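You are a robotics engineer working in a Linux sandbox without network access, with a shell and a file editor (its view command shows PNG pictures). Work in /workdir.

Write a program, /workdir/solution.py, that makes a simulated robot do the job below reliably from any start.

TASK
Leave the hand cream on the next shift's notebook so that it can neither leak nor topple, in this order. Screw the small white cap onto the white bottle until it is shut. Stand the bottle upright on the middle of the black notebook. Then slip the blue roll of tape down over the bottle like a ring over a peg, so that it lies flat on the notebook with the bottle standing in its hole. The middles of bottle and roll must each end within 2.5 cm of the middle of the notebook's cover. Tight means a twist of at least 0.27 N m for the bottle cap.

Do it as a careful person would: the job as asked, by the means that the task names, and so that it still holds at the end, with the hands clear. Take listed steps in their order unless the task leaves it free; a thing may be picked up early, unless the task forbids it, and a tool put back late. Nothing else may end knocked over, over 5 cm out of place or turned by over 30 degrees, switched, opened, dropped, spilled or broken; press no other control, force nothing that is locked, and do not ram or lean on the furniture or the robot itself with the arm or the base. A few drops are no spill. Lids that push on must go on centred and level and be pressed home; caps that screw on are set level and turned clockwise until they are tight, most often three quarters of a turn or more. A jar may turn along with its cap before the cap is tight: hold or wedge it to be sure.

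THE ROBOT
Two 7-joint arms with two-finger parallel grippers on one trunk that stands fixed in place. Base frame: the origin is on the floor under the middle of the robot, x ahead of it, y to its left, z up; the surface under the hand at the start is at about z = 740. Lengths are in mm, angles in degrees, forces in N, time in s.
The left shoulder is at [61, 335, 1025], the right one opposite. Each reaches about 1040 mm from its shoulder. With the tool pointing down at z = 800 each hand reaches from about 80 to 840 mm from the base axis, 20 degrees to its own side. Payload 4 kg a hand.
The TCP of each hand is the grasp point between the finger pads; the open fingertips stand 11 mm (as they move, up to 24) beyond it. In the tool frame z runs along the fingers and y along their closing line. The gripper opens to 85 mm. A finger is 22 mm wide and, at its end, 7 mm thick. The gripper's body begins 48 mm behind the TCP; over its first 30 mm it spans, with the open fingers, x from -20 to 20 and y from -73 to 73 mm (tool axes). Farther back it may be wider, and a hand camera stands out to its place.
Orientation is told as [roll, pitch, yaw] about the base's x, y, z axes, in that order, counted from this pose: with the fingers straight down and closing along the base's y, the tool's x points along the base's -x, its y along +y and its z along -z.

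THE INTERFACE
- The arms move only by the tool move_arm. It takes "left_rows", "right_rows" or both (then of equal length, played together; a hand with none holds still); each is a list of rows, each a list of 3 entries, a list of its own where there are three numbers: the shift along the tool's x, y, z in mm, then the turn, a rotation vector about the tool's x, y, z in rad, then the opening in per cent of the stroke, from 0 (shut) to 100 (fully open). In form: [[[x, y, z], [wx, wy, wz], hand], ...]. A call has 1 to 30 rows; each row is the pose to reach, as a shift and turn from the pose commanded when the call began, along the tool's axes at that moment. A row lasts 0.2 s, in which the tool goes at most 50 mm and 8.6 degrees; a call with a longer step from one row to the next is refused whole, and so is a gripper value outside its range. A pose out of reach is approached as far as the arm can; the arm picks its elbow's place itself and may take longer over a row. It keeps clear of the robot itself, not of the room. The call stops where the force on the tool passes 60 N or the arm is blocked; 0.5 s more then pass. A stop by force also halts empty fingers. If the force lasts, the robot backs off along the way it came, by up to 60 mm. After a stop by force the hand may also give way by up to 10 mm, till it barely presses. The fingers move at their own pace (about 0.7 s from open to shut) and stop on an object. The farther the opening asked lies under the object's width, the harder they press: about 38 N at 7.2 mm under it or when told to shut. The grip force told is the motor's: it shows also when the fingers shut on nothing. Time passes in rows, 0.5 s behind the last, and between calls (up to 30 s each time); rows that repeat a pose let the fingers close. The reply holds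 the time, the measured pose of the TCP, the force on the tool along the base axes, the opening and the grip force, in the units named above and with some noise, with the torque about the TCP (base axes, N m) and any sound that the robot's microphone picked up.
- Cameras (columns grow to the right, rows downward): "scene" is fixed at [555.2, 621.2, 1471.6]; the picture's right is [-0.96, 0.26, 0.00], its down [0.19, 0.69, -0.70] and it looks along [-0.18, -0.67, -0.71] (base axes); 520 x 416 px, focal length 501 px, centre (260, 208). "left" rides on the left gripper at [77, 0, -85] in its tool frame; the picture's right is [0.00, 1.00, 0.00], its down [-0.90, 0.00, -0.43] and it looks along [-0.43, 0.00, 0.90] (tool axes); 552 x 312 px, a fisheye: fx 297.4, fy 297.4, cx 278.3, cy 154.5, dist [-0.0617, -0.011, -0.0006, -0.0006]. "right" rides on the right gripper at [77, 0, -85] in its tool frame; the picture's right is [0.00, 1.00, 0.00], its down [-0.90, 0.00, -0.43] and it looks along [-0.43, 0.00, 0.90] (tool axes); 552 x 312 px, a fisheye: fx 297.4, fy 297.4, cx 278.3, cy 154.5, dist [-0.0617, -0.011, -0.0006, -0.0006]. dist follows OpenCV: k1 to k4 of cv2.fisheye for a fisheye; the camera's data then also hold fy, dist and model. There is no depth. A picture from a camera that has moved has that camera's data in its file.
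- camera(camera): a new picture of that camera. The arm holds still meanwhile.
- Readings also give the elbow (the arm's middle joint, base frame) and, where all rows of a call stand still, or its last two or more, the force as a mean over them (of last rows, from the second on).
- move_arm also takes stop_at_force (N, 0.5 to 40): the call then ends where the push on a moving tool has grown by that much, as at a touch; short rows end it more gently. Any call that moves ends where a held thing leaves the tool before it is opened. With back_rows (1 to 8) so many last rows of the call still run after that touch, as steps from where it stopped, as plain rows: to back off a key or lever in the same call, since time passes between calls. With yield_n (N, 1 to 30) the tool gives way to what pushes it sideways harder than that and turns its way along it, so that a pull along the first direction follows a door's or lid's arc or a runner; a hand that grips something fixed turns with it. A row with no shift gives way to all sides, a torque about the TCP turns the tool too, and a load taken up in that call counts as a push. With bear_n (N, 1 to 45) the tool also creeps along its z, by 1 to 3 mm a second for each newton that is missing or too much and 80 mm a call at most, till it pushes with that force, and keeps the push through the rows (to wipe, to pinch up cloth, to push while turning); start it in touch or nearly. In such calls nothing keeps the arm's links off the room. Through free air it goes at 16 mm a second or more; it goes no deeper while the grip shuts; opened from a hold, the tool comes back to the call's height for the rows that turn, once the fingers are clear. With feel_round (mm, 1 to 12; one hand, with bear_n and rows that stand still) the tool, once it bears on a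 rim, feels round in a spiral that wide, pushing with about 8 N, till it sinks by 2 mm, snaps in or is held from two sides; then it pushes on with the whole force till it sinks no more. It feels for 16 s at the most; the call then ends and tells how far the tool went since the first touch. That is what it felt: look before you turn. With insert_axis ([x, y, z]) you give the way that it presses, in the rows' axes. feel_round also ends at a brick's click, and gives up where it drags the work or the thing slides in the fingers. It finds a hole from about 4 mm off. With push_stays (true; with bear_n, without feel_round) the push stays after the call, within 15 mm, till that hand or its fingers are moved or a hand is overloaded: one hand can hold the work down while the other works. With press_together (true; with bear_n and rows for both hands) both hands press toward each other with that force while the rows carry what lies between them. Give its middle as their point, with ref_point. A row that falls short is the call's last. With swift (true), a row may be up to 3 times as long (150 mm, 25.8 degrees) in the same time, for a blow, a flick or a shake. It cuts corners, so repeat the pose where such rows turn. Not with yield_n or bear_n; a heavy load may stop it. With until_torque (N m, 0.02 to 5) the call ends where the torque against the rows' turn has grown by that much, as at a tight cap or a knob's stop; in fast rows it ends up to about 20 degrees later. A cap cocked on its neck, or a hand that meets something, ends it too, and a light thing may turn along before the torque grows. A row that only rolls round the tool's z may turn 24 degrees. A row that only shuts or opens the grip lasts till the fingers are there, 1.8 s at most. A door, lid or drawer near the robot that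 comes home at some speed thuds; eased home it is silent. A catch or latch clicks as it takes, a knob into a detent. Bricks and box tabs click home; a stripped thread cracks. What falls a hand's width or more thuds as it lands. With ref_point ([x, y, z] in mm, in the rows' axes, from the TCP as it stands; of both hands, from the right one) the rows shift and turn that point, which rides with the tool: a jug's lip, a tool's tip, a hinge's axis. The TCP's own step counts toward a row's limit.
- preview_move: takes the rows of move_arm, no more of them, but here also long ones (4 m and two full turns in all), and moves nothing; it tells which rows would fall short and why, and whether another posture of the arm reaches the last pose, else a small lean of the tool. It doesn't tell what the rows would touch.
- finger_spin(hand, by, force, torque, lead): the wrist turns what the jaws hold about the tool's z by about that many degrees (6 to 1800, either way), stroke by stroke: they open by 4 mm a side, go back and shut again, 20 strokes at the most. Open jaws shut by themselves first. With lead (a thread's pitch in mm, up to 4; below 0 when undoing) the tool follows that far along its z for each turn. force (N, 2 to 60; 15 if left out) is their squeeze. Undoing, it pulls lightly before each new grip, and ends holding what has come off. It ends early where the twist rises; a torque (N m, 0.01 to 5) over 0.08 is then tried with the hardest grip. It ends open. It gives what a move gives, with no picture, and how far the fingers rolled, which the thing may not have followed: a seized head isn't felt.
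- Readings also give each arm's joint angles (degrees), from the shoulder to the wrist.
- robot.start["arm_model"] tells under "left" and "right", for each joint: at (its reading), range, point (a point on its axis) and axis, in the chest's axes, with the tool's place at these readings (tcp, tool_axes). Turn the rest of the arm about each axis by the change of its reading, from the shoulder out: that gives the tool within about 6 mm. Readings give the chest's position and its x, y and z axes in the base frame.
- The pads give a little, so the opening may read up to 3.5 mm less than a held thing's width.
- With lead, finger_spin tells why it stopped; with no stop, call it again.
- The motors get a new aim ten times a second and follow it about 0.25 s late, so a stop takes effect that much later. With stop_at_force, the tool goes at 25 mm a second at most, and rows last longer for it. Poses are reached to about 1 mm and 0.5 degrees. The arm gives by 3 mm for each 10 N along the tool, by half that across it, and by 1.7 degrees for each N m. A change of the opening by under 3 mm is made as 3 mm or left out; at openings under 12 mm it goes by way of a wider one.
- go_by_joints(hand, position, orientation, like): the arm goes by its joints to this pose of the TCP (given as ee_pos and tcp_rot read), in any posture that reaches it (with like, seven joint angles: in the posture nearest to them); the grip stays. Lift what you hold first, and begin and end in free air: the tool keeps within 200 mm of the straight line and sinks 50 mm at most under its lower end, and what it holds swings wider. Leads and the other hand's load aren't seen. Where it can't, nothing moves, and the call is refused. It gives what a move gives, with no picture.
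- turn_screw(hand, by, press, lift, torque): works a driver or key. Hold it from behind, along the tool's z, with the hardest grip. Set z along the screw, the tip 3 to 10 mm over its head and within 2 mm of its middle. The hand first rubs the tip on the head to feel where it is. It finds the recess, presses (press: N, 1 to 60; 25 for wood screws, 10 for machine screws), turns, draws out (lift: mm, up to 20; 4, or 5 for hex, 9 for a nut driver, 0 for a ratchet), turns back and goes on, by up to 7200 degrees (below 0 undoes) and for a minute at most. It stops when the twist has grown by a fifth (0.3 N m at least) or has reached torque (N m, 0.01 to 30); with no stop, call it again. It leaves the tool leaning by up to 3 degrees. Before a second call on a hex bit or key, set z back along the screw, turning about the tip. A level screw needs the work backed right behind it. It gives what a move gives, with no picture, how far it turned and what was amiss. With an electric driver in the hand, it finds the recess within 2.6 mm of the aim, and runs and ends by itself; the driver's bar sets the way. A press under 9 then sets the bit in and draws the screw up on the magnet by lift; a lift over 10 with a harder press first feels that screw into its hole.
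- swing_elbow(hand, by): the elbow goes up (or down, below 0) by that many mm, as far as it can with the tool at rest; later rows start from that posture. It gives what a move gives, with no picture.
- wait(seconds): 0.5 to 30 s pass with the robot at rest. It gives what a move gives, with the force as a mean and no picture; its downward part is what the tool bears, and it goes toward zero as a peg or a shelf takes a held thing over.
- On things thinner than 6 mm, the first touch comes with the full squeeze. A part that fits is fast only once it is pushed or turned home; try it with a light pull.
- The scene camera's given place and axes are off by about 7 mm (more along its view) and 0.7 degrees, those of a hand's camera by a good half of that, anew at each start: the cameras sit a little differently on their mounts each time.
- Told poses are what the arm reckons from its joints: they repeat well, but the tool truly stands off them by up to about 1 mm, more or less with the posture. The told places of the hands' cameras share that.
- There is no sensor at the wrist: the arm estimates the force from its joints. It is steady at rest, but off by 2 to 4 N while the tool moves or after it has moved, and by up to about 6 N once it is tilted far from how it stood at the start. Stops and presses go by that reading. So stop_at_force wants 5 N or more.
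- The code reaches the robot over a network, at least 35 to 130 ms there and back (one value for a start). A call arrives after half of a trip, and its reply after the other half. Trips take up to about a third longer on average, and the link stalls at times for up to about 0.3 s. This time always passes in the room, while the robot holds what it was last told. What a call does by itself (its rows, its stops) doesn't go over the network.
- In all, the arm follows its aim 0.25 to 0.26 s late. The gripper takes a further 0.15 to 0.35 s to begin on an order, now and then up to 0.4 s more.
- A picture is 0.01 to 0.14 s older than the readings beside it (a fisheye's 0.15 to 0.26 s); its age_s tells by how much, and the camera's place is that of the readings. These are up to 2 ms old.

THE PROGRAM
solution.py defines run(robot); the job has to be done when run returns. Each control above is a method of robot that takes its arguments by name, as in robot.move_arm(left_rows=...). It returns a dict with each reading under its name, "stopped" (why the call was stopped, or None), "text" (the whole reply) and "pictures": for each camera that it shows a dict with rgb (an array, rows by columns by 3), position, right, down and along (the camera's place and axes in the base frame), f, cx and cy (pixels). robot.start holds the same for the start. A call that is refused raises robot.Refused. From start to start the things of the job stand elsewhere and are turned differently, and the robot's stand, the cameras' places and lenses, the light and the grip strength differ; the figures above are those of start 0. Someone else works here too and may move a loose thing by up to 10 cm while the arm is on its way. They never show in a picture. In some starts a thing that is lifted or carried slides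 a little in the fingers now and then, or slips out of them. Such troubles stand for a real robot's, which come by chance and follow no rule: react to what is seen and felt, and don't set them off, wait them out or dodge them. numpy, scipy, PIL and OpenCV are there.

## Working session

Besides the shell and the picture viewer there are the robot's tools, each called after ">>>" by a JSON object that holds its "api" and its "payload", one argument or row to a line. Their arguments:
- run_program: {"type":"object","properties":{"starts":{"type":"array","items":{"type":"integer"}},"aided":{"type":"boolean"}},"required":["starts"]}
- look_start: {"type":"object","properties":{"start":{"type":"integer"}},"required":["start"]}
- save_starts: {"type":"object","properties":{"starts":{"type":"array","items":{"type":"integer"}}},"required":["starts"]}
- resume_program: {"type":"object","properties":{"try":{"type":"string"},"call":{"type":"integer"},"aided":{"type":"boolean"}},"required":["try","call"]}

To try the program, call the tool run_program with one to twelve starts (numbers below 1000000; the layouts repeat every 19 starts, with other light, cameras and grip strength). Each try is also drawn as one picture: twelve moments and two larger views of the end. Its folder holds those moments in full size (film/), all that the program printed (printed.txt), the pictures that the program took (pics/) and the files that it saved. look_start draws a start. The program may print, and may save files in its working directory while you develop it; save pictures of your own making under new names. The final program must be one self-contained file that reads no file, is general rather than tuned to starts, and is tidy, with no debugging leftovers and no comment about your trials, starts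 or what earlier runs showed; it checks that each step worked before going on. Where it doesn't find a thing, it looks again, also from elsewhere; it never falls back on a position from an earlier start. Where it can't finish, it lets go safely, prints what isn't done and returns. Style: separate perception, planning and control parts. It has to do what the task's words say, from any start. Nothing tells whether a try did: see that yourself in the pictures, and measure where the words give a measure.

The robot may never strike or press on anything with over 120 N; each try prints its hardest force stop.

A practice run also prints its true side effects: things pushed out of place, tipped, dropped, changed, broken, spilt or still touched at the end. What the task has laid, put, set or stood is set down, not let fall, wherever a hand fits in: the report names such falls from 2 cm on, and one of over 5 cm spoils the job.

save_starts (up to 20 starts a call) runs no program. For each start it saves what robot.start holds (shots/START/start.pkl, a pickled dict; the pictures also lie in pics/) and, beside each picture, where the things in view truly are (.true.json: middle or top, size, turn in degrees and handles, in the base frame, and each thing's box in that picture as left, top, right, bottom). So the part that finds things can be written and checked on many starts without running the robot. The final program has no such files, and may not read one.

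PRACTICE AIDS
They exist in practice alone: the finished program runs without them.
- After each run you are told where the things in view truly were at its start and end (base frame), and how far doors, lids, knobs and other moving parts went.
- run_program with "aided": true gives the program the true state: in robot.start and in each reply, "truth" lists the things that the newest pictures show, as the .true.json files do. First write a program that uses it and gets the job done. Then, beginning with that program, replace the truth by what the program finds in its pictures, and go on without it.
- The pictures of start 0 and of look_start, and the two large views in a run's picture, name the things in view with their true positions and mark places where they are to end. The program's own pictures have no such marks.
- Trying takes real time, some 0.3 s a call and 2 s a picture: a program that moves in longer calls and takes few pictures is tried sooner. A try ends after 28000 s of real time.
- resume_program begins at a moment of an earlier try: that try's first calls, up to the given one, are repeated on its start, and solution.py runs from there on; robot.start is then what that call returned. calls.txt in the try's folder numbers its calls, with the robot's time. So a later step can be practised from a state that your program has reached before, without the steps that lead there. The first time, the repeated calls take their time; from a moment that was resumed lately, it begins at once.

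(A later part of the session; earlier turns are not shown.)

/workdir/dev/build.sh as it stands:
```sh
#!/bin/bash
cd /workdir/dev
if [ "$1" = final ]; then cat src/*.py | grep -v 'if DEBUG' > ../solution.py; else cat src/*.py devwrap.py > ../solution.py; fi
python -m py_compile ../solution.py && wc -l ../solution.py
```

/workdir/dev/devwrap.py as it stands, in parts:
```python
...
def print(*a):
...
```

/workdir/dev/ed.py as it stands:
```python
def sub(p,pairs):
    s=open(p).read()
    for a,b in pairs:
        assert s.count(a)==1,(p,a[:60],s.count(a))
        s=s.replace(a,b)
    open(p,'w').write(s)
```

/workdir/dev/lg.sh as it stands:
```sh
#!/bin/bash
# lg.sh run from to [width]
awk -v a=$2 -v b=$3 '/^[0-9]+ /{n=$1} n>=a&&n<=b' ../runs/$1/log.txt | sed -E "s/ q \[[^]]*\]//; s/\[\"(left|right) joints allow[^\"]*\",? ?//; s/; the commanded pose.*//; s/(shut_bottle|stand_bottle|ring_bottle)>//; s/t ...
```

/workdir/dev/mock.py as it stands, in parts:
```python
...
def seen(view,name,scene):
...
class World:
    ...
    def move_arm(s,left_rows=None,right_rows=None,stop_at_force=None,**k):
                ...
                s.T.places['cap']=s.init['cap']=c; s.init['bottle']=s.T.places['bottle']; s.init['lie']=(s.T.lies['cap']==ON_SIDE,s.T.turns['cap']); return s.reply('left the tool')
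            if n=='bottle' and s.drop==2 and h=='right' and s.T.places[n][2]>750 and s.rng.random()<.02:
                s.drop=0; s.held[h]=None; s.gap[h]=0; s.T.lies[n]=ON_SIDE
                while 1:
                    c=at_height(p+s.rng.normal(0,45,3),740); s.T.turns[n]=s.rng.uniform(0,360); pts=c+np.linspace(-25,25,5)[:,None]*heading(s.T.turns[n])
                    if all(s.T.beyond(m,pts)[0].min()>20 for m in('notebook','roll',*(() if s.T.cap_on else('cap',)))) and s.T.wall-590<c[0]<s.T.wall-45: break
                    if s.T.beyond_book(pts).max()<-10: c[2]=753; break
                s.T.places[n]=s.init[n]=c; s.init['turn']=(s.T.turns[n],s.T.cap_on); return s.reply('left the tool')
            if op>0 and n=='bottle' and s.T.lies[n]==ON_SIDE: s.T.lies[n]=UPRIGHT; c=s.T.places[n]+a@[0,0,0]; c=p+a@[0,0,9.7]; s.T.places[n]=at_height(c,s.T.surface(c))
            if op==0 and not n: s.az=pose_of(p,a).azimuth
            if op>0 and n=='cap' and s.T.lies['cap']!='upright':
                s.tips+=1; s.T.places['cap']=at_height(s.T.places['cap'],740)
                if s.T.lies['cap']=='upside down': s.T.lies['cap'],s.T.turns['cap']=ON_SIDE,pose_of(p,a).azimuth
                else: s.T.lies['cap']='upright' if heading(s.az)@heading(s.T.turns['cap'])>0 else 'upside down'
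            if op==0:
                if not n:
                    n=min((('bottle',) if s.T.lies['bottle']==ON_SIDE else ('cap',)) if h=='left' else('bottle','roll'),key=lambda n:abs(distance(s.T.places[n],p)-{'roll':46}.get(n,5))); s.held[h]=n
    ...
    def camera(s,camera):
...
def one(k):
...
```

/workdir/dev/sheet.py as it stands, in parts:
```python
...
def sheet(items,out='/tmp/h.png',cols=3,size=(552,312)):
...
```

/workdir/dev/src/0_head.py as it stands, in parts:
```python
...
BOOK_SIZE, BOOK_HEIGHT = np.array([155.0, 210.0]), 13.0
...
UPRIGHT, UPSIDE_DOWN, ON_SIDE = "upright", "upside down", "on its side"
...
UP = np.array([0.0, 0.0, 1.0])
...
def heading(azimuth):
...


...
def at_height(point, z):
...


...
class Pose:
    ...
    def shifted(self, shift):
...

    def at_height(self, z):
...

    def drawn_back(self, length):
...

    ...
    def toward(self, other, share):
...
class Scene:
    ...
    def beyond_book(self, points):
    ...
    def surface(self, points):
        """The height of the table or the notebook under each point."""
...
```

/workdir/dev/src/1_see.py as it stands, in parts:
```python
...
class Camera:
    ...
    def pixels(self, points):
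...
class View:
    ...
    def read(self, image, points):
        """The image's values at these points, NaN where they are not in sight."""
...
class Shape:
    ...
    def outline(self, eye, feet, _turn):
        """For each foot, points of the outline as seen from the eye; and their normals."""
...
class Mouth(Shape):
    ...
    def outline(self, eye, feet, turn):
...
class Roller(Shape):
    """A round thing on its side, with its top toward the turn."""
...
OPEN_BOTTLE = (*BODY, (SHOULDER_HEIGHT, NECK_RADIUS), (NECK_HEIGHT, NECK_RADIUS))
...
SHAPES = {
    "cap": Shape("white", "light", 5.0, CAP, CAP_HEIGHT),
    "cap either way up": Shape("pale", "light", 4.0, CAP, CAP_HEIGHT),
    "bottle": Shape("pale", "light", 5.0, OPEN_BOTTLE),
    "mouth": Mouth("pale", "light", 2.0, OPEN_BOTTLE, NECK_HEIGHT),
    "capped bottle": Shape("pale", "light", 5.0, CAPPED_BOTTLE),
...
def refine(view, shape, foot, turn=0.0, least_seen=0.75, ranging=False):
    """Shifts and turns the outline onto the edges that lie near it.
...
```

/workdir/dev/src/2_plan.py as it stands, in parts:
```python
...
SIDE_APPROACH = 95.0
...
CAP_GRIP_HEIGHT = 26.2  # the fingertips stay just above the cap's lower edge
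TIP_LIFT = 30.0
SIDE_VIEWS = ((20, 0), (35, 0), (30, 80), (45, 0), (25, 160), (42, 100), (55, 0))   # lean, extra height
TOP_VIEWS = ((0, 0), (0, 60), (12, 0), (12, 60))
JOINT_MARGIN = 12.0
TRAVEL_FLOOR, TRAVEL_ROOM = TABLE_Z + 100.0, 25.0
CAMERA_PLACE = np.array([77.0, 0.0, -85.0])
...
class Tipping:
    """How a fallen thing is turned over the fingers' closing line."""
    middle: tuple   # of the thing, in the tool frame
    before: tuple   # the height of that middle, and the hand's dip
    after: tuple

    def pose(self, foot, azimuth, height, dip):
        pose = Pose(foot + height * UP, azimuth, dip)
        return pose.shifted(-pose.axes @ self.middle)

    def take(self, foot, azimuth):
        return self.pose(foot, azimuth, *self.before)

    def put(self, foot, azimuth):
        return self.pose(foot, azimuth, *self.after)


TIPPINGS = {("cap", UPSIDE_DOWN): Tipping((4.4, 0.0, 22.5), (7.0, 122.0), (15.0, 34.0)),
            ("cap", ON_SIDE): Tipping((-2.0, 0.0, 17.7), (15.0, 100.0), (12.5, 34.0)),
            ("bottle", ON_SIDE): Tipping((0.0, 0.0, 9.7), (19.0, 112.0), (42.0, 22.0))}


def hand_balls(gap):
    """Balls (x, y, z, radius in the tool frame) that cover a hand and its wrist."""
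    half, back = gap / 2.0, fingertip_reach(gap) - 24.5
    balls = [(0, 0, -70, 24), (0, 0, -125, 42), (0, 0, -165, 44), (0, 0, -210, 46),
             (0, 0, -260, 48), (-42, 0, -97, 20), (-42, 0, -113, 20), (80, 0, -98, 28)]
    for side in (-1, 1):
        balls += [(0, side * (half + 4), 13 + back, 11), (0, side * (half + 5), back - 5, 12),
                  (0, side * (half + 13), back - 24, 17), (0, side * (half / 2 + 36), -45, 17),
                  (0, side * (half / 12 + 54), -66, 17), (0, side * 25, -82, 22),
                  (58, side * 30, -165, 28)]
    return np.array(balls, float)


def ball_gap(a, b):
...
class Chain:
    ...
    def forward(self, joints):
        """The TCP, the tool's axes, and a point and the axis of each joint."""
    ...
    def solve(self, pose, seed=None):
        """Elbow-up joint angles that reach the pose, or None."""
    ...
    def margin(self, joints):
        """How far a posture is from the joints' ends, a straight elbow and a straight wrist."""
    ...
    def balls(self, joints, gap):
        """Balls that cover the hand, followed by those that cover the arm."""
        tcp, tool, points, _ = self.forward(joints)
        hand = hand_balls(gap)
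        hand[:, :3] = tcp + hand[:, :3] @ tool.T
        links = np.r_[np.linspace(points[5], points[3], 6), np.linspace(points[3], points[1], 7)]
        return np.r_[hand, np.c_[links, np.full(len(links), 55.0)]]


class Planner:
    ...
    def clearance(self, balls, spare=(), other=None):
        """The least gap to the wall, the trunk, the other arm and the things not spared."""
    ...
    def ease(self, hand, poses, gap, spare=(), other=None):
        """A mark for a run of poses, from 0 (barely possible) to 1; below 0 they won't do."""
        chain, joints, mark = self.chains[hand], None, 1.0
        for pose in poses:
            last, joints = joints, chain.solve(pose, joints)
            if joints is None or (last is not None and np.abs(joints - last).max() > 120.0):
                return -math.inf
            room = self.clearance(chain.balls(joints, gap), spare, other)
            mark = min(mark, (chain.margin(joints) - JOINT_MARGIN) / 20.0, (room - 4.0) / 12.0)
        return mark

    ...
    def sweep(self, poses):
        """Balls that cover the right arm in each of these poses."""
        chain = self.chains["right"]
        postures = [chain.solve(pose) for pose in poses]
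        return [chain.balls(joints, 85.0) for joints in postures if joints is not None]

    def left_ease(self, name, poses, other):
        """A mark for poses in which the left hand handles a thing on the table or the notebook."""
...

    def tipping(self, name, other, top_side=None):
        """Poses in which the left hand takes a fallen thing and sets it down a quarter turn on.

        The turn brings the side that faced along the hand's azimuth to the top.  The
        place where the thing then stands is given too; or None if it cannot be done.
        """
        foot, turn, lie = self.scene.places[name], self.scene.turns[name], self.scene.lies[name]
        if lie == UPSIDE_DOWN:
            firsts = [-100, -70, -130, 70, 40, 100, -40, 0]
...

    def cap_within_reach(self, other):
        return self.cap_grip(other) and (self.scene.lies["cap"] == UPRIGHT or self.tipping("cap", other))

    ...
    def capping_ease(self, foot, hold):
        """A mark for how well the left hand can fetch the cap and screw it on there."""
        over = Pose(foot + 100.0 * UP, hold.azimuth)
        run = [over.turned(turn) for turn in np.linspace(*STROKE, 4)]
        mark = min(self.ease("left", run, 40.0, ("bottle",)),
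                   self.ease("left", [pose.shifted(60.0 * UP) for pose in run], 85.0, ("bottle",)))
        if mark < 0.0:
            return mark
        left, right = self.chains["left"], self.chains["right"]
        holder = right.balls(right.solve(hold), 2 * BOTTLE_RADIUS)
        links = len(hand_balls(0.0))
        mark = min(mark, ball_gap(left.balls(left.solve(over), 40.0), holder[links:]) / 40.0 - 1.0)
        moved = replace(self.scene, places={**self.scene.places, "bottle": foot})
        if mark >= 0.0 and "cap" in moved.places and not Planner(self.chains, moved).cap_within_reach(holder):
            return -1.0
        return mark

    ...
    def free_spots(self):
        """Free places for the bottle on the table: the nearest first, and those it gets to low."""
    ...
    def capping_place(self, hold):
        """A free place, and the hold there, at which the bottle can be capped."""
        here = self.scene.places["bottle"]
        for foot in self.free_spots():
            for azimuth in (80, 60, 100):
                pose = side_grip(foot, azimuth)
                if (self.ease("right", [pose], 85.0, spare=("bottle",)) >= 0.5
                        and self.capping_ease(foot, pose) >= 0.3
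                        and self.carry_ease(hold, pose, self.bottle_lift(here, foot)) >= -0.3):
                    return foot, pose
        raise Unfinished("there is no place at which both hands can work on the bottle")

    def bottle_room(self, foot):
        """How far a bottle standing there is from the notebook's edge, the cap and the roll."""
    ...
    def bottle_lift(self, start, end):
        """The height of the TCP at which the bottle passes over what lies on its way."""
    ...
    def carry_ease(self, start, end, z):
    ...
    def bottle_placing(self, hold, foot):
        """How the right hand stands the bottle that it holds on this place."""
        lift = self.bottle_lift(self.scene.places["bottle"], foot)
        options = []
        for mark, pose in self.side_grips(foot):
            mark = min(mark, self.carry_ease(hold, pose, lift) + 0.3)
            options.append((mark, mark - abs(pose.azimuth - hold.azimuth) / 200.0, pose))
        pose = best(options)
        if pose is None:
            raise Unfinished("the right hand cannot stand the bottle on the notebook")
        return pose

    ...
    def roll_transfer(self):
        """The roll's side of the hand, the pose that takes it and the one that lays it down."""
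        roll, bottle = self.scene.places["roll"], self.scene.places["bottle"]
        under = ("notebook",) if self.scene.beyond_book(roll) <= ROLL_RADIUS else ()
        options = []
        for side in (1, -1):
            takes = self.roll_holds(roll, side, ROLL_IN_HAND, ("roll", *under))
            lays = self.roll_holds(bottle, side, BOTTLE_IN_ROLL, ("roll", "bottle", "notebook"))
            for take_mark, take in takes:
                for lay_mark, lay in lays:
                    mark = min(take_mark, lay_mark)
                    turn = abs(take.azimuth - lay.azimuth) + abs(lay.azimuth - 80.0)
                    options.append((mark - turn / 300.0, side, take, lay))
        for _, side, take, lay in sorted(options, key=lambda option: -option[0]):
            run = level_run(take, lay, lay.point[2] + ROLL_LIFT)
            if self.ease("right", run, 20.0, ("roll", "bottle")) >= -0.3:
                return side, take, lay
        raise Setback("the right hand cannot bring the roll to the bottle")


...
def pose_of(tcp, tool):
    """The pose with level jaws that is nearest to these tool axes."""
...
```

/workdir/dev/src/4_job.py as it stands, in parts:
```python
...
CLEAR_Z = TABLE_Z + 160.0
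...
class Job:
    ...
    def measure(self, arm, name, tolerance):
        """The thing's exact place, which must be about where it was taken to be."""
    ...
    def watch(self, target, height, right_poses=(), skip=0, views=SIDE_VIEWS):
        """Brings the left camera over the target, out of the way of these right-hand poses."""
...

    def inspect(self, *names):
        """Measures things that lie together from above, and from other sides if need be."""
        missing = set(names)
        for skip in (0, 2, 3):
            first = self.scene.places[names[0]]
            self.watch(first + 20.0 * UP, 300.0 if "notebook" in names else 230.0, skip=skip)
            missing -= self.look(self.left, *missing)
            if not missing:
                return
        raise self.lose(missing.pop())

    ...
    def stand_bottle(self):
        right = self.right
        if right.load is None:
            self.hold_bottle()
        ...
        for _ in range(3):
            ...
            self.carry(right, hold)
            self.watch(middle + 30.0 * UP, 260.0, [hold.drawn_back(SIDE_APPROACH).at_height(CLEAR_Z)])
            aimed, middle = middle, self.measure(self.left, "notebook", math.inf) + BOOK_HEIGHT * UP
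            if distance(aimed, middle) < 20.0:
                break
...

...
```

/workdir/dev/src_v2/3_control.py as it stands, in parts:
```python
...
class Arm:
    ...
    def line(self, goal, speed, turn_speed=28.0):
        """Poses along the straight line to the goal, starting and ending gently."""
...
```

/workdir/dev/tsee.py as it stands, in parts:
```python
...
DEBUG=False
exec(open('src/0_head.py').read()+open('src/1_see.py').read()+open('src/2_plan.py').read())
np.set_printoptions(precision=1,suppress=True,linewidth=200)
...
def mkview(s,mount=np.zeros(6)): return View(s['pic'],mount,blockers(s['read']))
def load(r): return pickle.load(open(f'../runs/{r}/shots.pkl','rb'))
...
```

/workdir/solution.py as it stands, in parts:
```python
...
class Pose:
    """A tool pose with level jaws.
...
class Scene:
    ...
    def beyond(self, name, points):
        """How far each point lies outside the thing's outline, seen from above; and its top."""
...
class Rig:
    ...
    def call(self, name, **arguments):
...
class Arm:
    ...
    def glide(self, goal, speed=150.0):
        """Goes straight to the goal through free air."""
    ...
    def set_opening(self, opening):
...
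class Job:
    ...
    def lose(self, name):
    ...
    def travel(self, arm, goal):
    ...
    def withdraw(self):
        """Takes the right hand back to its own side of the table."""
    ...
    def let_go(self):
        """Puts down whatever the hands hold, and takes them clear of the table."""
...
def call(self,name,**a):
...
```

```bash
cd /workdir/dev && export OMP_NUM_THREADS=1 OPENBLAS_NUM_THREADS=1 && cat > /tmp/e.py <<'E'
import sys; sys.path.insert(0,'.')
from ed import sub
s=open('src/2_plan.py').read()
a=s.index('    def tipping(self, name'); b=s.index('    def cap_within_reach(self')
s=s[:a]+'''    def cap_moves(self, other, top_side):
        """(grip, first azimuth, spot, last azimuth) for each way to tip the fallen cap."""
        foot, turn, lie = self.scene.places["cap"], self.scene.turns["cap"], self.scene.lies["cap"]
        if lie == ON_SIDE:
            firsts = [first for first in (turn, turn + 180.0)
                      if top_side is None or heading(first) @ heading(top_side) > 0.0]
            return product([CAP_FROM_SIDE], firsts, [foot], TIP_AZIMUTHS)
        lasts = [last for last in TIP_AZIMUTHS
                 if self.left_ease("cap", [CAP_FROM_SIDE.take(foot, last)], other) >= 0.2]
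        return product([CAP_FROM_BACK], (*TIP_AZIMUTHS, -40, 0), [foot], lasts)

    def bottle_moves(self, other):
        """The same for the fallen bottle; if need be it is first laid the right way round."""
        foot, neck = self.scene.places["bottle"], self.scene.turns["bottle"]
        spots = [spot for spot in self.free_spots() if self.bottle_room(spot) >= 40.0][:25]
        yield from product([BOTTLE_FROM_SIDE], [neck], [foot, *spots], TIP_AZIMUTHS[:3])
        for spot, last in product(spots, TIP_AZIMUTHS[:3]):
            poses = [BOTTLE_FROM_SIDE.take(spot, last), BOTTLE_FROM_SIDE.put(spot, last)]
            if all(self.left_ease("bottle", [pose, pose.drawn_back(110.0)], other) >= 0.3 for pose in poses):
                yield from ((BOTTLE_LYING, neck + flip, spot, last + flip) for flip in (0.0, 180.0))

    def tipping(self, name, other, top_side=None):
        """Poses in which the left hand turns a fallen thing, and the spot where it ends; or None."""
        foot = self.scene.places[name]
        moves = self.cap_moves(other, top_side) if name == "cap" else self.bottle_moves(other)
        for grip, first, spot, last in moves:
            take, put = grip.take(foot, first), grip.put(spot, last)
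            if any(self.left_ease(name, [pose, pose.drawn_back(100.0)], other) < 0.0 for pose in (take, put)):
                continue
            for turn in sorted(((last - first) % 360.0, (last - first) % -360.0), key=abs):
                swing = [grip.take(foot + share * (spot - foot) + TIP_LIFT * UP, first + share * turn)
                         for share in np.linspace(0.0, 1.0, 4)]
                run = [take.drawn_back(90.0), take, *swing, put.shifted(TIP_LIFT * UP), put]
                way = [a.toward(b, share) for a, b in zip(run, run[1:]) for share in (0.3, 0.6, 1.0)]
                if self.left_ease(name, way, other) >= 0.0:
                    return run, spot
        return None

'''+s[b:]
open('src/2_plan.py','w').write(s)
sub('src/2_plan.py',[
('''TIPPINGS = {("cap", UPSIDE_DOWN): Tipping((4.4, 0.0, 22.5), (7.0, 122.0), (15.0, 34.0)),
            ("cap", ON_SIDE): Tipping((-2.0, 0.0, 17.7), (15.0, 100.0), (12.5, 34.0)),
            ("bottle", ON_SIDE): Tipping((0.0, 0.0, 9.7), (19.0, 112.0), (42.0, 22.0))}
''','''CAP_FROM_BACK = Tipping((4.4, 0.0, 22.5), (7.0, 122.0), (15.0, 34.0))
CAP_FROM_SIDE = Tipping((-2.0, 0.0, 17.7), (15.0, 100.0), (12.5, 34.0))
BOTTLE_FROM_SIDE = Tipping((0.0, 0.0, 9.7), (19.0, 112.0), (42.0, 22.0))
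BOTTLE_LYING = Tipping((0.0, 0.0, 8.0), (19.0, 90.0), (19.0, 90.0))
'''),
('''    """How a fallen thing is turned over the fingers' closing line."""''','''    """A grip that turns a fallen thing, so that the side toward the hand's azimuth comes up."""'''),
('TIP_LIFT = 30.0\n','TIP_LIFT, TIP_AZIMUTHS = 30.0, (-100, -70, -130, 70, 100, 40, -160)\n')])
s=open('mock.py').read()
s=s.replace("if op>0 and n=='bottle' and s.T.lies[n]==ON_SIDE: s.T.lies[n]=UPRIGHT; c=s.T.places[n]+a@[0,0,0]; c=p+a@[0,0,9.7]; s.T.places[n]=at_height(c,s.T.surface(c))",
"if op>0 and n=='bottle' and s.T.lies[n]==ON_SIDE: o=pose_of(p,a); s.T.lies[n]=UPRIGHT if o.dip<50 else ON_SIDE; s.T.turns[n]+=o.azimuth-s.az; c=p+a@[0,0,9.7]; s.T.places[n]=at_height(c,s.T.surface(c))")
open('mock.py','w').write(s)
E
python /tmp/e.py; ./build.sh; FALL=2 timeout 560 python mock.py 0 57
```

```text
1691 ../solution.py
6 n154 arm (5, 'let_go>release')  b474,-94 n693,-170 r632,-363 c560,220 t17,1
7 n93  left hand cannot stand bottle up where it lies. b772,215 n541,-43 r701,-358 c560,320 t109,1
12 n213 arm (-7, 'let_go>release')  b496,221 n566,2 r674,-350 c510,270 t150,1
16 n219  bottle has slid in fingers. | Done: cap is tight, bottle stands 0 mm and roll lies 9 mm from notebook's middle. b593,-72 n550,-72 r428,-436 c510,320 t356,1
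17 n179 arm (4, 'let_go>release')  b573,0 n650,-17 r682,-333 c560,320 t359,1
18 n46  left hand cannot stand bottle up where it lies. b335,180 n428,49 r573,-358 c510,220 t198,0
19 n211  bottle has slid in fingers. | Done: cap is tight, bottle stands 0 mm and roll lies 9 mm from notebook's middle. b588,-95 n646,-131 r345,-479 c496,366 t42,1
20 n98  left hand cannot stand bottle up where it lies. b330,182 n684,-209 r363,-224 c617,274 t222,1
34 n90  left hand cannot stand bottle up where it lies. b311,474 n461,-15 r525,-410 c564,415 t174,1
38 n117  bottle has slid in fingers. | left hand has no view of [ 680. -210.  753.]. b680,-210 n633,-200 r345,-479 c510,270 t139,1
54 n115  notebook is not where it was. | left hand cannot stand bottle up where it lies. b536,90 n621,-33 r428,-436 c510,320 t261,1
bad 11 of 57
```

```bash
cd /workdir/dev && export OMP_NUM_THREADS=1 OPENBLAS_NUM_THREADS=1 && cat > /tmp/t.py <<'E'
import sys,os; sys.path.insert(0,'.'); os.environ['FALL']='2'
import mock; from mock import *
P=mock.Planner; _t=P.tipping; seenk=set()
def tipping(self,name,other,top_side=None):
    r=_t(self,name,other,top_side)
    if r is None and K not in seenk:
        seenk.add(K); f=self.scene.places[name]; n=self.scene.turns[name]; ch=self.chains['left']
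        for g,a in((BOTTLE_FROM_SIDE,n),(BOTTLE_LYING,n),(BOTTLE_LYING,n+180)):
            p=g.take(f,a); q=ch.solve(p)
            sys.stdout.write(f"{K} {a:.0f} {ch.margin(q):.0f} {self.left_ease(name,[p,p.drawn_back(100)],other):.2f} {q is not None and self.clearance(ch.balls(q,56),('bottle',)):.0f} {q is not None and ball_gap(ch.balls(q,56),other):.0f} moves {len(list(self.bottle_moves(other)))} book {self.scene.beyond_book(f):.0f}\n")
    return r
P.tipping=tipping; mock.MOST_SETBACKS=3
for K in(7,18,20,34,54): mock.one(K)
_c=mock.World.check
def check(s,h):
    o=s.arm[0]; _c(s,h)
    if s.arm[0]<o and s.arm[0]<10: sys.stdout.write(f"{h} {s.arm} L{s.pose['left'][0]} R{s.pose['right'][0]} {s.q['right']} {s.gap}\n")
mock.World.check=check
K=12; mock.one(12)
E
python /tmp/t.py
```

```text
7 109 26 -0.68 -4 560 moves 116 book 269
7 109 8 -inf -13 527 moves 116 book 269
7 289 8 -inf -18 521 moves 116 book 269
18 198 2 -0.51 -1 395 moves 116 book 30
18 198 12 -0.56 -3 448 moves 116 book 30
18 378 12 -0.56 -3 451 moves 116 book 30
20 222 10 -0.11 127 364 moves 152 book 419
20 222 12 -0.02 191 445 moves 152 book 419
20 402 12 -0.02 206 466 moves 152 book 419
34 174 -6 -0.92 202 557 moves 136 book 383
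34 174 4 -inf 203 558 moves 136 book 383
34 354 10 -0.12 203 558 moves 136 book 383
54 261 37 -0.11 3 248 moves 164 book 43
54 261 39 -0.17 2 343 moves 164 book 43
54 441 39 -0.17 2 362 moves 164 book 43
right (-3, 'let_go>release') L[467. 354. 900.] R[468. 301. 892.] [ 53.  54. -18. 100. -31. -49.  28.] {'left': 85.0, 'right': 24.999999999999996}
right (-7, 'let_go>release') L[467. 354. 900.] R[468. 301. 900.] [ 53.  53. -18. 100. -31. -48.  29.] {'left': 85.0, 'right': 24.999999999999996}
```

```bash
cd /workdir/dev && export OMP_NUM_THREADS=1 OPENBLAS_NUM_THREADS=1 && cat > /tmp/e.py <<'E'
import sys; sys.path.insert(0,'.')
from ed import sub
sub('src/2_plan.py',[
('TOP_VIEWS = ((0, 0), (0, 60), (12, 0), (12, 60))','TOP_VIEWS = ((0, 0), (0, 60), (12, 0), (12, 60), *SIDE_VIEWS)'),
('Tipping((0.0, 0.0, 8.0), (19.0, 90.0), (19.0, 90.0))','Tipping((0.0, 0.0, 17.0), (19.0, 90.0), (19.0, 90.0))'),
('''def hand_balls(gap):
    """Balls (x, y, z, radius in the tool frame) that cover a hand and its wrist."""''','''def hand_balls(tcp, tool, gap):
    """Balls (x, y, z, radius) that cover a hand and its wrist."""'''),
('''    return np.array(balls, float)
''','''    balls = np.array(balls, float)
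    return np.c_[tcp + balls[:, :3] @ tool.T, balls[:, 3]]
'''),
('''        """Balls that cover the hand, followed by those that cover the arm."""
        tcp, tool, points, _ = self.forward(joints)
        hand = hand_balls(gap)
        hand[:, :3] = tcp + hand[:, :3] @ tool.T
        links = np.r_[np.linspace(points[5], points[3], 6), np.linspace(points[3], points[1], 7)]
        return np.r_[hand, np.c_[links, np.full(len(links), 55.0)]]
''','''        """Balls that cover the arm's links, followed by those that cover the hand."""
        tcp, tool, points, _ = self.forward(joints)
        links = np.r_[np.linspace(points[5], points[3], 6), np.linspace(points[3], points[1], 7)]
        return np.r_[np.c_[links, np.full(LINK_BALLS, 55.0)], hand_balls(tcp, tool, gap)]
'''),
('''        links = len(hand_balls(0.0))
        mark = min(mark, ball_gap(left.balls(left.solve(over), 40.0), holder[links:]) / 40.0 - 1.0)
''','''        mark = min(mark, ball_gap(left.balls(left.solve(over), 40.0), holder[:LINK_BALLS]) / 40.0 - 1.0)
'''),
('''        return [chain.balls(joints, 85.0) for joints in postures if joints is not None]
''','''        return [hand_balls(pose.point, pose.axes, 85.0) if joints is None else chain.balls(joints, 85.0)
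                for pose, joints in zip(poses, postures)]
'''),
('JOINT_MARGIN = 12.0\n','JOINT_MARGIN, LINK_BALLS = 12.0, 13\n'),
('''pose.drawn_back(100.0)], other) < 0.0 for''','''pose.drawn_back(100.0)], other) < TIGHT for'''),
('''                if self.left_ease(name, way, other) >= 0.0:''','''                if self.left_ease(name, way, other) >= TIGHT:'''),
('''self.bottle_lift(here, foot)) >= -0.3''','''self.bottle_lift(here, foot)) >= TIGHT'''),
('''self.carry_ease(hold, pose, lift) + 0.3)''','''self.carry_ease(hold, pose, lift) - TIGHT)'''),
('''("roll", "bottle")) >= -0.3''','''("roll", "bottle")) >= TIGHT'''),
('''TRAVEL_FLOOR, TRAVEL_ROOM''','''TIGHT = -0.3            # the lowest mark that will do where there is little choice
TRAVEL_FLOOR, TRAVEL_ROOM'''),
('''from 0 (barely possible) to 1; below 0 they won't do."""''','''up to 1 (easy); below 0 joints or room run short."""'''),
])
E
python /tmp/e.py; ./build.sh; FALL=2 timeout 560 python mock.py 0 76
```

```text
1691 ../solution.py
6 n154 arm (5, 'let_go>release')  b474,-94 n693,-170 r632,-363 c560,220 t17,1
7 n93  left hand cannot stand bottle up where it lies. b772,215 n541,-43 r701,-358 c560,320 t109,1
12 n213 arm (-7, 'let_go>release')  b496,221 n566,2 r674,-350 c510,270 t150,1
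16 n220  bottle has slid in fingers. | Done: cap is tight, bottle stands 0 mm and roll lies 9 mm from notebook's middle. b593,-72 n550,-72 r428,-436 c510,320 t356,1
17 n179 arm (4, 'let_go>release')  b573,0 n650,-17 r682,-333 c560,320 t359,1
19 n211  bottle has slid in fingers. | Done: cap is tight, bottle stands 0 mm and roll lies 9 mm from notebook's middle. b588,-95 n646,-131 r345,-479 c496,366 t42,1
38 n118  bottle has slid in fingers. | left hand cannot stand bottle up where it lies. b680,-210 n633,-200 r345,-479 c510,270 t139,1
54 n939  notebook is not where it was. b536,90 n621,-33 r428,-436 c510,320 t261,1
71 n175  bottle has slid in fingers. | Done: cap is tight, bottle stands 0 mm and roll lies 9 mm from notebook's middle. b397,-31 n395,-10 r477,-355 c510,320 t4,1
bad 9 of 76
```

```bash
cd /workdir/dev && export OMP_NUM_THREADS=1 OPENBLAS_NUM_THREADS=1 && cat > /tmp/t.py <<'E'
import sys,os; sys.path.insert(0,'.'); os.environ['FALL']='2'
import mock; from mock import *
mock.MOST_SETBACKS=3
_m=mock.Job.make_way
def make_way(self,poses):
    sw=np.concatenate([self.right.balls(),*self.planner.sweep(poses)])
    g=ball_gap(self.left.balls(),sw); _m(self,poses)
    sys.stdout.write(f"mw {g:.0f} -> {ball_gap(self.left.balls(),sw):.0f} {poses[-1]} {self.planner.chains['right'].solve(poses[-1])} now {self.right.joints} L {self.left.joints}\n")
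mock.Job.make_way=make_way
_c=mock.World.check
def check(s,h):
    o=s.arm[0]; _c(s,h)
    if s.arm[0]<o and s.arm[0]<10: sys.stdout.write(f"{h} {s.arm} L{s.pose['left'][0]} R{s.pose['right'][0]} {s.q['right']} {s.gap}\n"); raise KeyboardInterrupt
mock.World.check=check
try: mock.one(12)
except KeyboardInterrupt: pass
mock.Job.make_way=_m; mock.World.check=_c
_f=mock.find
def find(v,n,sc):
    r=_f(v,n,sc)
    if n=='notebook' and 780>mock.W.T.places['bottle'][2]>760: sys.stdout.write(f"{mock.seen(v,n,sc):.2f} eye {v.camera.eye} R {pose_of(*mock.W.pose['right'])}\n")
    return r
mock.find=find; mock.one(54)
E
python /tmp/t.py | tail -12 | cut -c1-260
```

```text
mw 250 -> 250 Pose(point=array([ 439., -137., 1096.]), azimuth=180.0, dip=90.0) [ 11.  17. -22.  79.   6.  86. 147.] now [  2.  19. -36.  78.  11.  86. 143.] L [-26.  24. -54.  83.  19.  83. 152.]
mw 25 -> 25 Pose(point=array([461., 349., 819.]), azimuth=40.00000000000002, dip=21.999999999999982) [ 59.  66. -18.  87. -39. -53.  33.] now [ 59.  69. -18.  86. -37. -55.  31.] L [-20.  25. -22. 106.  12.  51. -33.]
mw 25 -> 25 Pose(point=array([565.,  -5., 819.]), azimuth=np.float64(80.0), dip=np.float64(22.0)) [ -7.  62. -18. 102.  89. -50. -17.] now [ 59.  66. -18.  87. -39. -53.  33.] L [-20.  25. -22. 106.  12.  51. -33.]
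mw 24 -> 24 Pose(point=array([468., 301., 900.]), azimuth=44.800000000000125, dip=21.999999999999993) [ 53.  53. -18. 100. -31. -48.  29.] now [ 53.  63. -18.  97. -26. -54.  25.] L [-20.  25. -22. 106.  12.  51. -33.]
right (-3, 'let_go>release') L[467. 354. 900.] R[468. 301. 892.] [ 53.  54. -18. 100. -31. -49.  28.] {'left': 85.0, 'right': 24.999999999999996}
0.58 eye [ 637.   60. 1043.] R Pose(point=array([618., -40., 819.]), azimuth=69.99998950164733, dip=22.000007790033145)
0.58 eye [ 637.   60. 1043.] R Pose(point=array([618., -40., 819.]), azimuth=69.9999822415588, dip=22.00001391288738)
```

```bash
cd /workdir/dev && export OMP_NUM_THREADS=1 OPENBLAS_NUM_THREADS=1 && cat > /tmp/e.py <<'E'
import sys; sys.path.insert(0,'.')
from ed import sub
sub('src/2_plan.py',[
('''        """Balls that cover the right arm in each of these poses."""
        chain = self.chains["right"]
        postures = [chain.solve(pose) for pose in poses]
        return [hand_balls(pose.point, pose.axes, 85.0) if joints is None else chain.balls(joints, 85.0)
                for pose, joints in zip(poses, postures)]
''','''        """Balls that cover the right arm, its hand open or shut, in each of these poses."""
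        chain = self.chains["right"]
        postures = [chain.solve(pose) for pose in poses]
        return ([hand_balls(pose.point, pose.axes, 25.0) for pose in poses]
                + [chain.balls(joints, 85.0) for joints in postures if joints is not None])
''')])
sub('src/4_job.py',[
('''    def inspect(self, *names):''','''    def inspect(self, *names, right_poses=()):'''),
('''300.0 if "notebook" in names else 230.0, skip=skip)''','''300.0 if "notebook" in names else 230.0, right_poses, skip)'''),
('''            self.watch(middle + 30.0 * UP, 260.0, [hold.drawn_back(SIDE_APPROACH).at_height(CLEAR_Z)])
            aimed, middle = middle, self.measure(self.left, "notebook", math.inf) + BOOK_HEIGHT * UP
''','''            self.inspect("notebook", right_poses=[hold.drawn_back(SIDE_APPROACH).at_height(CLEAR_Z)])
            aimed, middle = middle, self.scene.places["notebook"] + BOOK_HEIGHT * UP
''')])
E
python /tmp/e.py; ./build.sh; FALL=2 timeout 290 python mock.py '[6,12,17,54]+list(range(76,100))'; FALL=1 timeout 280 python mock.py 0 19; cat prank_tip.py
```

```text
1691 ../solution.py
78 n212  bottle has slid in fingers. | Done: cap is tight, bottle stands 0 mm and roll lies 9 mm from notebook's middle. b584,107 n645,110 r403,-449 c510,320 t147,1
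79 n212  bottle has slid in fingers. | Done: cap is tight, bottle stands 0 mm and roll lies 9 mm from notebook's middle. b550,-68 n576,-96 r452,-526 c510,220 t359,1
93 n101  bottle has slid in fingers. | left hand cannot stand bottle up where it lies. b672,-71 n650,-17 r682,-333 c560,320 t285,1
bad 3 of 28
7 n249  left hand has no clear way to [722. 257. 888.]. | Done: cap is tight, bottle stands 0 mm and roll lies 9 mm from notebook's middle. b722,257 n541,-43 r701,-358 c550,289 l1,323
9 n202 joint (1, 'shut_bottle>set_upright>release')  b459,190 n483,-123 r643,-383 c452,293 l0,103
12 n197 joint (1, 'shut_bottle>set_upright>release')  b467,354 n566,2 r674,-350 c536,295 l1,341
bad 3 of 19

_right_cap=Job.right_cap; PRANK=[1]
def right_cap(self):
    if PRANK: PRANK.pop(); self.scene.cap_lie='upside down'
    _right_cap(self)
Job.right_cap=right_cap
def stand_bottle(self): raise Unfinished('test over')
Job.stand_bottle=stand_bottle
MOST_SETBACKS=5
```

```bash
cd /workdir/dev && export OMP_NUM_THREADS=1 OPENBLAS_NUM_THREADS=1 && cat > /tmp/e.py <<'E'
import sys; sys.path.insert(0,'.')
from ed import sub
sub('src/2_plan.py',[
('''        for grip, first, spot, last in moves:''','''        for least, (grip, first, spot, last) in product((0.0, TIGHT), moves):'''),
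('''other) < TIGHT for pose''','''other) < least for pose'''),
('''self.left_ease(name, way, other) >= TIGHT''','''self.left_ease(name, way, other) >= least''')])
E
python /tmp/e.py; cat > prank_push.py <<'E'

PRANK={'hold_bottle':1,'stand_bottle':1}
def topple(self):
    self.let_go(); self.withdraw(); self.inspect('bottle'); f=self.scene.places['bottle']; L=self.left
    rng=np.random.default_rng(int(abs(f[0]*7+f[1]))+len(CALLS))
    for _ in range(50):
        d=heading(rng.uniform(0,360)); way=f+np.linspace(20,110,5)[:,None]*d
        if all(self.scene.beyond(n,way)[0].min()>22 for n in self.scene.places if n!='bottle') and self.scene.wall-540<way[-1,0]<self.scene.wall-70: break
    p=Pose(f-45*d+94*UP,70.); self.travel(L,p.shifted(70*UP)); L.set_opening(0.); L.glide(p); L.glide(p.shifted(75*d),45.); L.glide(p.shifted(75*d+90*UP)); L.set_opening(85.)
    self.rig.call('wait',seconds=3)
    raise self.lose('bottle')
def wrap(name):
    f=getattr(Job,name)
    def g(self):
        if PRANK[name]: PRANK[name]=0; topple(self)
        f(self)
    setattr(Job,name,g)
for n in PRANK: wrap(n)
MOST_SETBACKS=7
E
./build.sh; cat prank_push.py >> ../solution.py
```

```text
1691 ../solution.py
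```

>>> {"api": "run_program", "payload": {
  "starts": [57,58,62],
  "aided": true
}}

```text
start 57: the program ran to its end; ended at 239 s after 119 calls; force stops 0; side effects: none; picture: runs/013_start57/film.png
truly, at the start (base frame, mm): hand cream bottle middle [334.0, 25.0, 781.0], turned 133.0 degrees; notebook middle [646.0, -131.0, 746.0], turned 56.0 degrees; masking tape middle [345.0, -479.0, 752.0], turned -162.0 degrees; bottle cap middle [510.0, 270.0, 747.0], turned 90.0 degrees
truly, at the end (base frame, mm): hand cream bottle middle [283.0, -53.0, 781.0], turned 128.0 degrees; notebook middle [646.0, -131.0, 746.0], turned 56.0 degrees; masking tape middle [345.0, -479.0, 752.0], turned -162.0 degrees
Trying again: the bottle is not where it was.
Trying again: the bottle is not where it was.
Trying again: the bottle is not where it was.
Trying again: the bottle is not where it was.
Trying again: the bottle is not where it was.
Trying again: the bottle is not where it was.
Trying again: the bottle is not where it was.
Stopping: there were too many setbacks.
Not done: the cap is not screwed tight; the bottle does not stand on the middle of the notebook; the roll does not lie round the bottle.
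SUM calls 119 pics 23 time 239.0 wall 770.0 mount [ 0.9  2.1  1.  -0.   0.1  0.4] None

start 58: the program ran to its end; ended at 355 s after 142 calls; force stops 0; side effects: none; picture: runs/013_start58/film.png
truly, at the start (base frame, mm): hand cream bottle middle [309.0, 143.0, 781.0], turned -124.0 degrees; notebook middle [684.0, -209.0, 746.0], turned -131.0 degrees; masking tape middle [363.0, -224.0, 752.0], turned 162.0 degrees; bottle cap middle [560.0, 220.0, 747.0], turned 90.0 degrees
truly, at the end (base frame, mm): hand cream bottle middle [346.0, 134.0, 781.0], turned 125.0 degrees; notebook middle [684.0, -209.0, 746.0], turned -131.0 degrees; masking tape middle [363.0, -224.0, 752.0], turned 162.0 degrees; bottle cap middle [560.0, 220.0, 747.0], turned 90.0 degrees
Trying again: the bottle is not where it was.
Trying again: the left hand was stopped in row 9 (left hand): the held thing left the tool; the commanded pose
Trying again: the bottle is not where it was.
Trying again: the bottle is not where it was.
Trying again: the left hand was stopped in row 6 (left hand): the held thing left the tool; the commanded pose
Trying again: the bottle is not where it was.
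Trying again: the bottle is not where it was.
Stopping: there were too many setbacks.
Not done: the cap is not screwed tight; the bottle does not stand on the middle of the notebook; the roll does not lie round the bottle.
SUM calls 142 pics 28 time 354.3 wall 810.0 mount [-0.2  1.2  4.1 -0.  -0.1 -0.9] None

start 62: the program ran to its end; ended at 189 s after 94 calls; force stops 0; side effects: none; picture: runs/013_start62/film.png
truly, at the start (base frame, mm): hand cream bottle middle [594.0, 236.0, 781.0], turned -138.0 degrees; notebook middle [456.0, -220.0, 746.0], turned 8.0 degrees; masking tape middle [282.0, -300.0, 752.0], turned -6.0 degrees; bottle cap middle [510.0, 270.0, 747.0], turned 90.0 degrees
truly, at the end (base frame, mm): hand cream bottle middle [599.0, 294.0, 781.0], turned 69.0 degrees; notebook middle [456.0, -220.0, 746.0], turned 8.0 degrees; masking tape middle [282.0, -300.0, 752.0], turned -6.0 degrees; bottle cap middle [510.0, 270.0, 747.0], turned 90.0 degrees
Trying again: the bottle is not where it was.
Trying again: the bottle is not where it was.
Trying again: the bottle is not where it was.
Trying again: the bottle is not where it was.
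Trying again: the bottle is not where it was.
Trying again: the bottle is not where it was.
Trying again: the bottle is not where it was.
Stopping: there were too many setbacks.
Not done: the cap is not screwed tight; the bottle does not stand on the middle of the notebook; the roll does not lie round the bottle.
SUM calls 94 pics 21 time 188.9 wall 778.0 mount [-3.4 -1.1  3.   0.  -0.1 -0.3] None
```

```bash
cd /workdir/runs && for r in 013_start57 013_start58 013_start62; do echo == $r; grep -E " T bottle|Trying|note bottle|^lie|PIC" $r/log.txt | sed -E "s/ q \[[^]]*\]//; s/; the commanded.*//; s/Sighting\(foot=array//g; s/np.float64//g; s/([0-9]\.[0-9]{2})[0-9]+/\1/g; s/, lie='upright'//g" | awk '/Trying/{f=1} f' | cut -c1-160 | head -34; done
```

```text
== 013_start57
Trying again: the bottle is not where it was.
40 PIC 9 left search>look>view
lie None None
42 PIC 10 left search>look>view
lie None ([282.7, -50.9, 740. ]), turn=(233.79), score=0.98, support=0.62)
    note bottle [282.7 -50.9 740. ] on its side 234 err [-1.3  3.1]
46 PIC 11 left check_lies>inspect_lie>measure>look>view
lie None ([282.4, -53.5, 740. ]), turn=(234.02), score=0.85, support=0.59)
    note bottle [282.4 -53.5 740. ] on its side 234 err [-1.6  0.5]
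      T bottle [283.0, -53.0, 788.0] tilt 90 yaw 144.0
      T bottle [282.0, -54.0, 811.0] tilt 0 yaw 128.0
      T bottle [282.0, -54.0, 793.0] tilt 0 yaw 128.0
      T bottle [283.0, -54.0, 782.0] tilt 0 yaw 128.0
    note bottle [282.4 -53.5 740. ] err [-0.6 -0.5]
69 PIC 12 left set_upright>inspect_lie>measure>look>view
lie None None
Trying again: the bottle is not where it was.
74 PIC 13 left search>look>view
lie ([279.5, -47.5, 740. ]), turn=-6.85e-15, score=0.69, support=0.60) None
    note bottle [279.5 -47.5 740. ] err [-3.5  5.5]
79 PIC 14 left check_lies>inspect_lie>measure>look>view
lie None None
Trying again: the bottle is not where it was.
84 PIC 15 left search>look>view
lie ([279.8, -47.6, 740. ]), turn=-4.42e-15, score=0.69, support=0.63) None
    note bottle [279.8 -47.6 740. ] err [-3.2  5.4]
89 PIC 16 left check_lies>inspect_lie>measure>look>view
lie None None
Trying again: the bottle is not where it was.
94 PIC 17 left search>look>view
lie ([280.2, -47.3, 740. ]), turn=-2.82e-15, score=0.70, support=0.59) None
    note bottle [280.2 -47.3 740. ] err [-2.8  5.7]
99 PIC 18 left check_lies>inspect_lie>measure>look>view
lie None None
== 013_start58
Trying again: the bottle is not where it was.
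39 PIC 8 left search>look>view
lie None ([365.3, 119.3, 740. ]), turn=(338.36), score=0.88, support=0.47)
    note bottle [365.3 119.3 740. ] on its side 338 err [ 1.3 -0.7]
43 PIC 9 left check_lies>inspect_lie>measure>look>view
lie None ([364.5, 121.2, 740. ]), turn=(337.56), score=0.86, support=0.60)
    note bottle [364.5 121.2 740. ] on its side 338 err [0.5 1.2]
      T bottle [362.0, 123.0, 759.0] tilt 90 yaw -113.0
      T bottle [359.0, 125.0, 758.0] tilt 91 yaw -116.0
Trying again: the left hand was stopped in row 9 (left hand): the held thing left the tool
      T bottle [351.0, 131.0, 758.0] tilt 90 yaw -117.0
61 PIC 10 left search>look>view
lie None None
63 PIC 11 left search>look>view
lie None ([350.2, 130.4, 740. ]), turn=(334.06), score=0.97, support=0.47)
    note bottle [350.2 130.4 740. ] on its side 334 err [-0.8 -0.6]
66 PIC 12 left check_lies>inspect_lie>measure>look>view
lie None ([350.7, 131.7, 740. ]), turn=(333.37), score=0.84, support=0.55)
Trying again: the bottle is not where it was.
70 PIC 13 left search>look>view
lie None None
72 PIC 14 left search>look>view
lie None ([350.4, 130.2, 740. ]), turn=(333.60), score=0.99, support=0.45)
    note bottle [350.4 130.2 740. ] on its side 334 err [-0.6 -0.8]
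75 PIC 15 left check_lies>inspect_lie>measure>look>view
lie None ([350.8, 131.5, 740. ]), turn=(333.61), score=0.84, support=0.56)
Trying again: the bottle is not where it was.
79 PIC 16 left search>look>view
lie None None
81 PIC 17 left search>look>view
lie None ([350.3, 130.4, 740. ]), turn=(333.79), score=0.99, support=0.48)
    note bottle [350.3 130.4 740. ] on its side 334 err [-0.7 -0.6]
84 PIC 18 left check_lies>inspect_lie>measure>look>view
lie None ([350.7, 130.9, 740. ]), turn=(333.47), score=0.85, support=0.58)
== 013_start62
Trying again: the bottle is not where it was.
38 PIC 8 left search>look>view
lie None ([595.7, 294.6, 740. ]), turn=(85.43), score=1.0, support=0.69)
    note bottle [595.7 294.6 740. ] on its side 85 err [-3.3  0.6]
41 PIC 9 left check_lies>inspect_lie>measure>look>view
lie None ([598.8, 294.1, 740. ]), turn=(85.18), score=0.86, support=0.62)
    note bottle [598.8 294.1 740. ] on its side 85 err [-0.2  0.1]
      T bottle [599.0, 294.0, 789.0] tilt 90 yaw 175.0
      T bottle [599.0, 294.0, 812.0] tilt 0 yaw 69.0
      T bottle [599.0, 294.0, 794.0] tilt 0 yaw 69.0
      T bottle [599.0, 294.0, 782.0] tilt 0 yaw 69.0
    note bottle [598.8 294.1 740. ] err [-0.2  0.1]
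64 PIC 10 left set_upright>inspect_lie>measure>look>view
lie None None
Trying again: the bottle is not where it was.
67 PIC 11 left search>look>view
lie ([599.3, 292.9, 740. ]), turn=-6.15e-15, score=0.94, support=0.83) None
    note bottle [599.3 292.9 740. ] err [ 0.3 -1.1]
70 PIC 12 left check_lies>inspect_lie>measure>look>view
lie None None
Trying again: the bottle is not where it was.
73 PIC 13 left search>look>view
lie ([598.2, 294.1, 740. ]), turn=6.36e-16, score=0.94, support=0.89) None
    note bottle [598.2 294.1 740. ] err [-0.8  0.1]
76 PIC 14 left check_lies>inspect_lie>measure>look>view
lie None None
Trying again: the bottle is not where it was.
79 PIC 15 left search>look>view
lie ([597.9, 294.2, 740. ]), turn=-9.63e-15, score=0.95, support=0.85) None
    note bottle [597.9 294.2 740. ] err [-1.1  0.2]
82 PIC 16 left check_lies>inspect_lie>measure>look>view
lie None None
Trying again: the bottle is not where it was.
85 PIC 17 left search>look>view
```

```bash
cd /workdir/dev && export OMP_NUM_THREADS=1 OPENBLAS_NUM_THREADS=1 && ./lg.sh 013_start58 44 56 200; grep -E "set_upright" ../runs/013_start58/log.txt | grep -E "grip|reach_for" | sed -E "s/ q \[[^]]*\]//" | cut -c1-170; cat > tly.py <<'E'
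from tsee import *
from sheet import sheet
it=[]
for r,ii in(('57',(10,11,12,13)),('58',(8,9,11,12)),('62',(8,9,10,11))):
  S=load('013_start'+r)
  for i in ii:
    s=S[i]; v=mkview(s,s['mount']); T=s['truth']['bottle']; c0=np.array(T['centre']); K=5
    im=cv2.resize(s['pic']['rgb'],None,fx=K,fy=K,interpolation=cv2.INTER_CUBIC); c=v.camera.pixels(c0)*K
    sh=Roller('pale','light',4.,OPEN_BOTTLE) if T['tilt']>45 else SHAPES['bottle']
    f=refine(v,sh,at_height(c0,740),T['yaw']+90); print(r,i,f.foot[:2]-c0[:2],round(f.score,2),round(f.support,2))
    P,n=sh.outline(v.camera.eye,f.foot[None],f.turn)
    for p in v.camera.pixels(P[0]): cv2.circle(im,tuple((p*K+2).astype(int)),2,(255,0,0),-1)
    x,y=np.clip(c-[300,300],0,[552*K-600,312*K-600]).astype(int); it.append((im[y:y+600,x:x+600],f'{r} {i}'))
sheet(it,cols=4,size=(380,380))
E
python tly.py
```

```text
46 set_upright mo l 109.2 [398.9,107.4,851.2] [-0.1,-22,157.6] F [-0.6,0,1.3] gap 60.4  
47 set_upright mo l 111.0 [378.2,115.8,797] [-0.1,-22,157.6] F [-0.3,0.4,0.5] gap 60.4  
48 set_upright>reach_for mo l 113.5 [368,119.5,768.1] [-0.1,-22,157.6] F [-0.7,1,0.8] gap 60.4  
49 set_upright>reach_for>grip mo l 114.9 [368.1,119.4,768] [-0.1,-22,157.6] F [-0.6,1.1,0.8] gap 37.2  
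      T bottle [362,123,759] tilt 90 yaw -113.0
50 set_upright mo l 116.7 [368,118,803.2] [0,-21.8,157.6] F [-0.7,-0.1,10.5] gap 0.0  
51 set_upright mo l 119.3 [367.3,115.6,802.9] [0.2,-21.7,121.6] F [0,-1.8,11.1] gap 0.0  
52 set_upright mo l 122.0 [365.2,116.5,802.6] [-0.4,-21.6,86] F [1.1,0.2,8.6] gap 0.0  
      T bottle [359,125,758] tilt 91 yaw -116.0
53 set_upright mo l 124.9 [364,116.9,802.7] [-0.6,-22,51.8] F [0,-0.1,0.7] gap 0.0 stopped in row 9 (left hand): the held thing left the tool
Trying again: the left hand was stopped in row 9 (left hand): the held thing left the tool
      T bottle [351,131,758] tilt 90 yaw -117.0
54 let_go>release mo l 126.1 [364,116.4,802.8] [-0.6,-22,51.8] F [0.2,0,1.7] gap 24.9  
55 let_go>release mo l 127.9 [359.5,110.6,821.4] [-0.1,-21.8,51.6] F [0.6,0.6,0] gap 24.9  
56 let_go>release mo l 129.8 [358.7,110.8,899.7] [-0.1,-21.8,51.6] F [1.2,0.1,0.2] gap 24.9  
48 set_upright>reach_for mo l 113.5 [368.0, 119.5, 768.1] [-0.1, -22.0, 157.6] F [-0.7, 1.0, 0.8] gap 60.4  
49 set_upright>reach_for>grip mo l 114.9 [368.1, 119.4, 768.0] [-0.1, -22.0, 157.6] F [-0.6, 1.1, 0.8] gap 37.2  
89 set_upright>reach_for mo l 216.1 [353.9, 128.9, 767.7] [-0.1, -22.0, 153.5] F [-0.8, 1.5, 0.7] gap 59.7  
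90 set_upright>reach_for>grip mo l 218.1 [354.0, 128.9, 768.0] [-0.1, -22.0, 153.5] F [-0.8, 1.5, 0.9] gap 36.5  
124 set_upright>reach_for mo l 308.3 [347.6, 131.7, 768.2] [0.1, -21.9, 154.5] F [-0.3, -0.9, 0.9] gap 60.4  
125 set_upright>reach_for>grip mo l 310.3 [347.7, 131.7, 768.1] [0.1, -21.9, 154.5] F [-0.3, -1.0, 1.0] gap 36.5  
57 10 [-0.8  2.3] 0.96 0.55
57 11 [-1.4 -0.4] 0.88 0.64
57 12 [-1.4 -1.5] 1.0 0.97
57 13 [-3.5  5.6] 0.7 0.63
58 8 [ 1.2 -0.5] 0.88 0.44
58 9 [0.8 0.5] 0.9 0.63
58 11 [-0.  -1.3] 0.93 0.51
58 12 [ 0.1 -0. ] 0.9 0.63
62 8 [-3.2 -0.2] 0.72 0.41
62 9 [0.3 0.7] 0.57 0.34
62 10 [0.4 0.7] 1.0 0.96
62 11 [ 0.3 -1.1] 0.94 0.83
```

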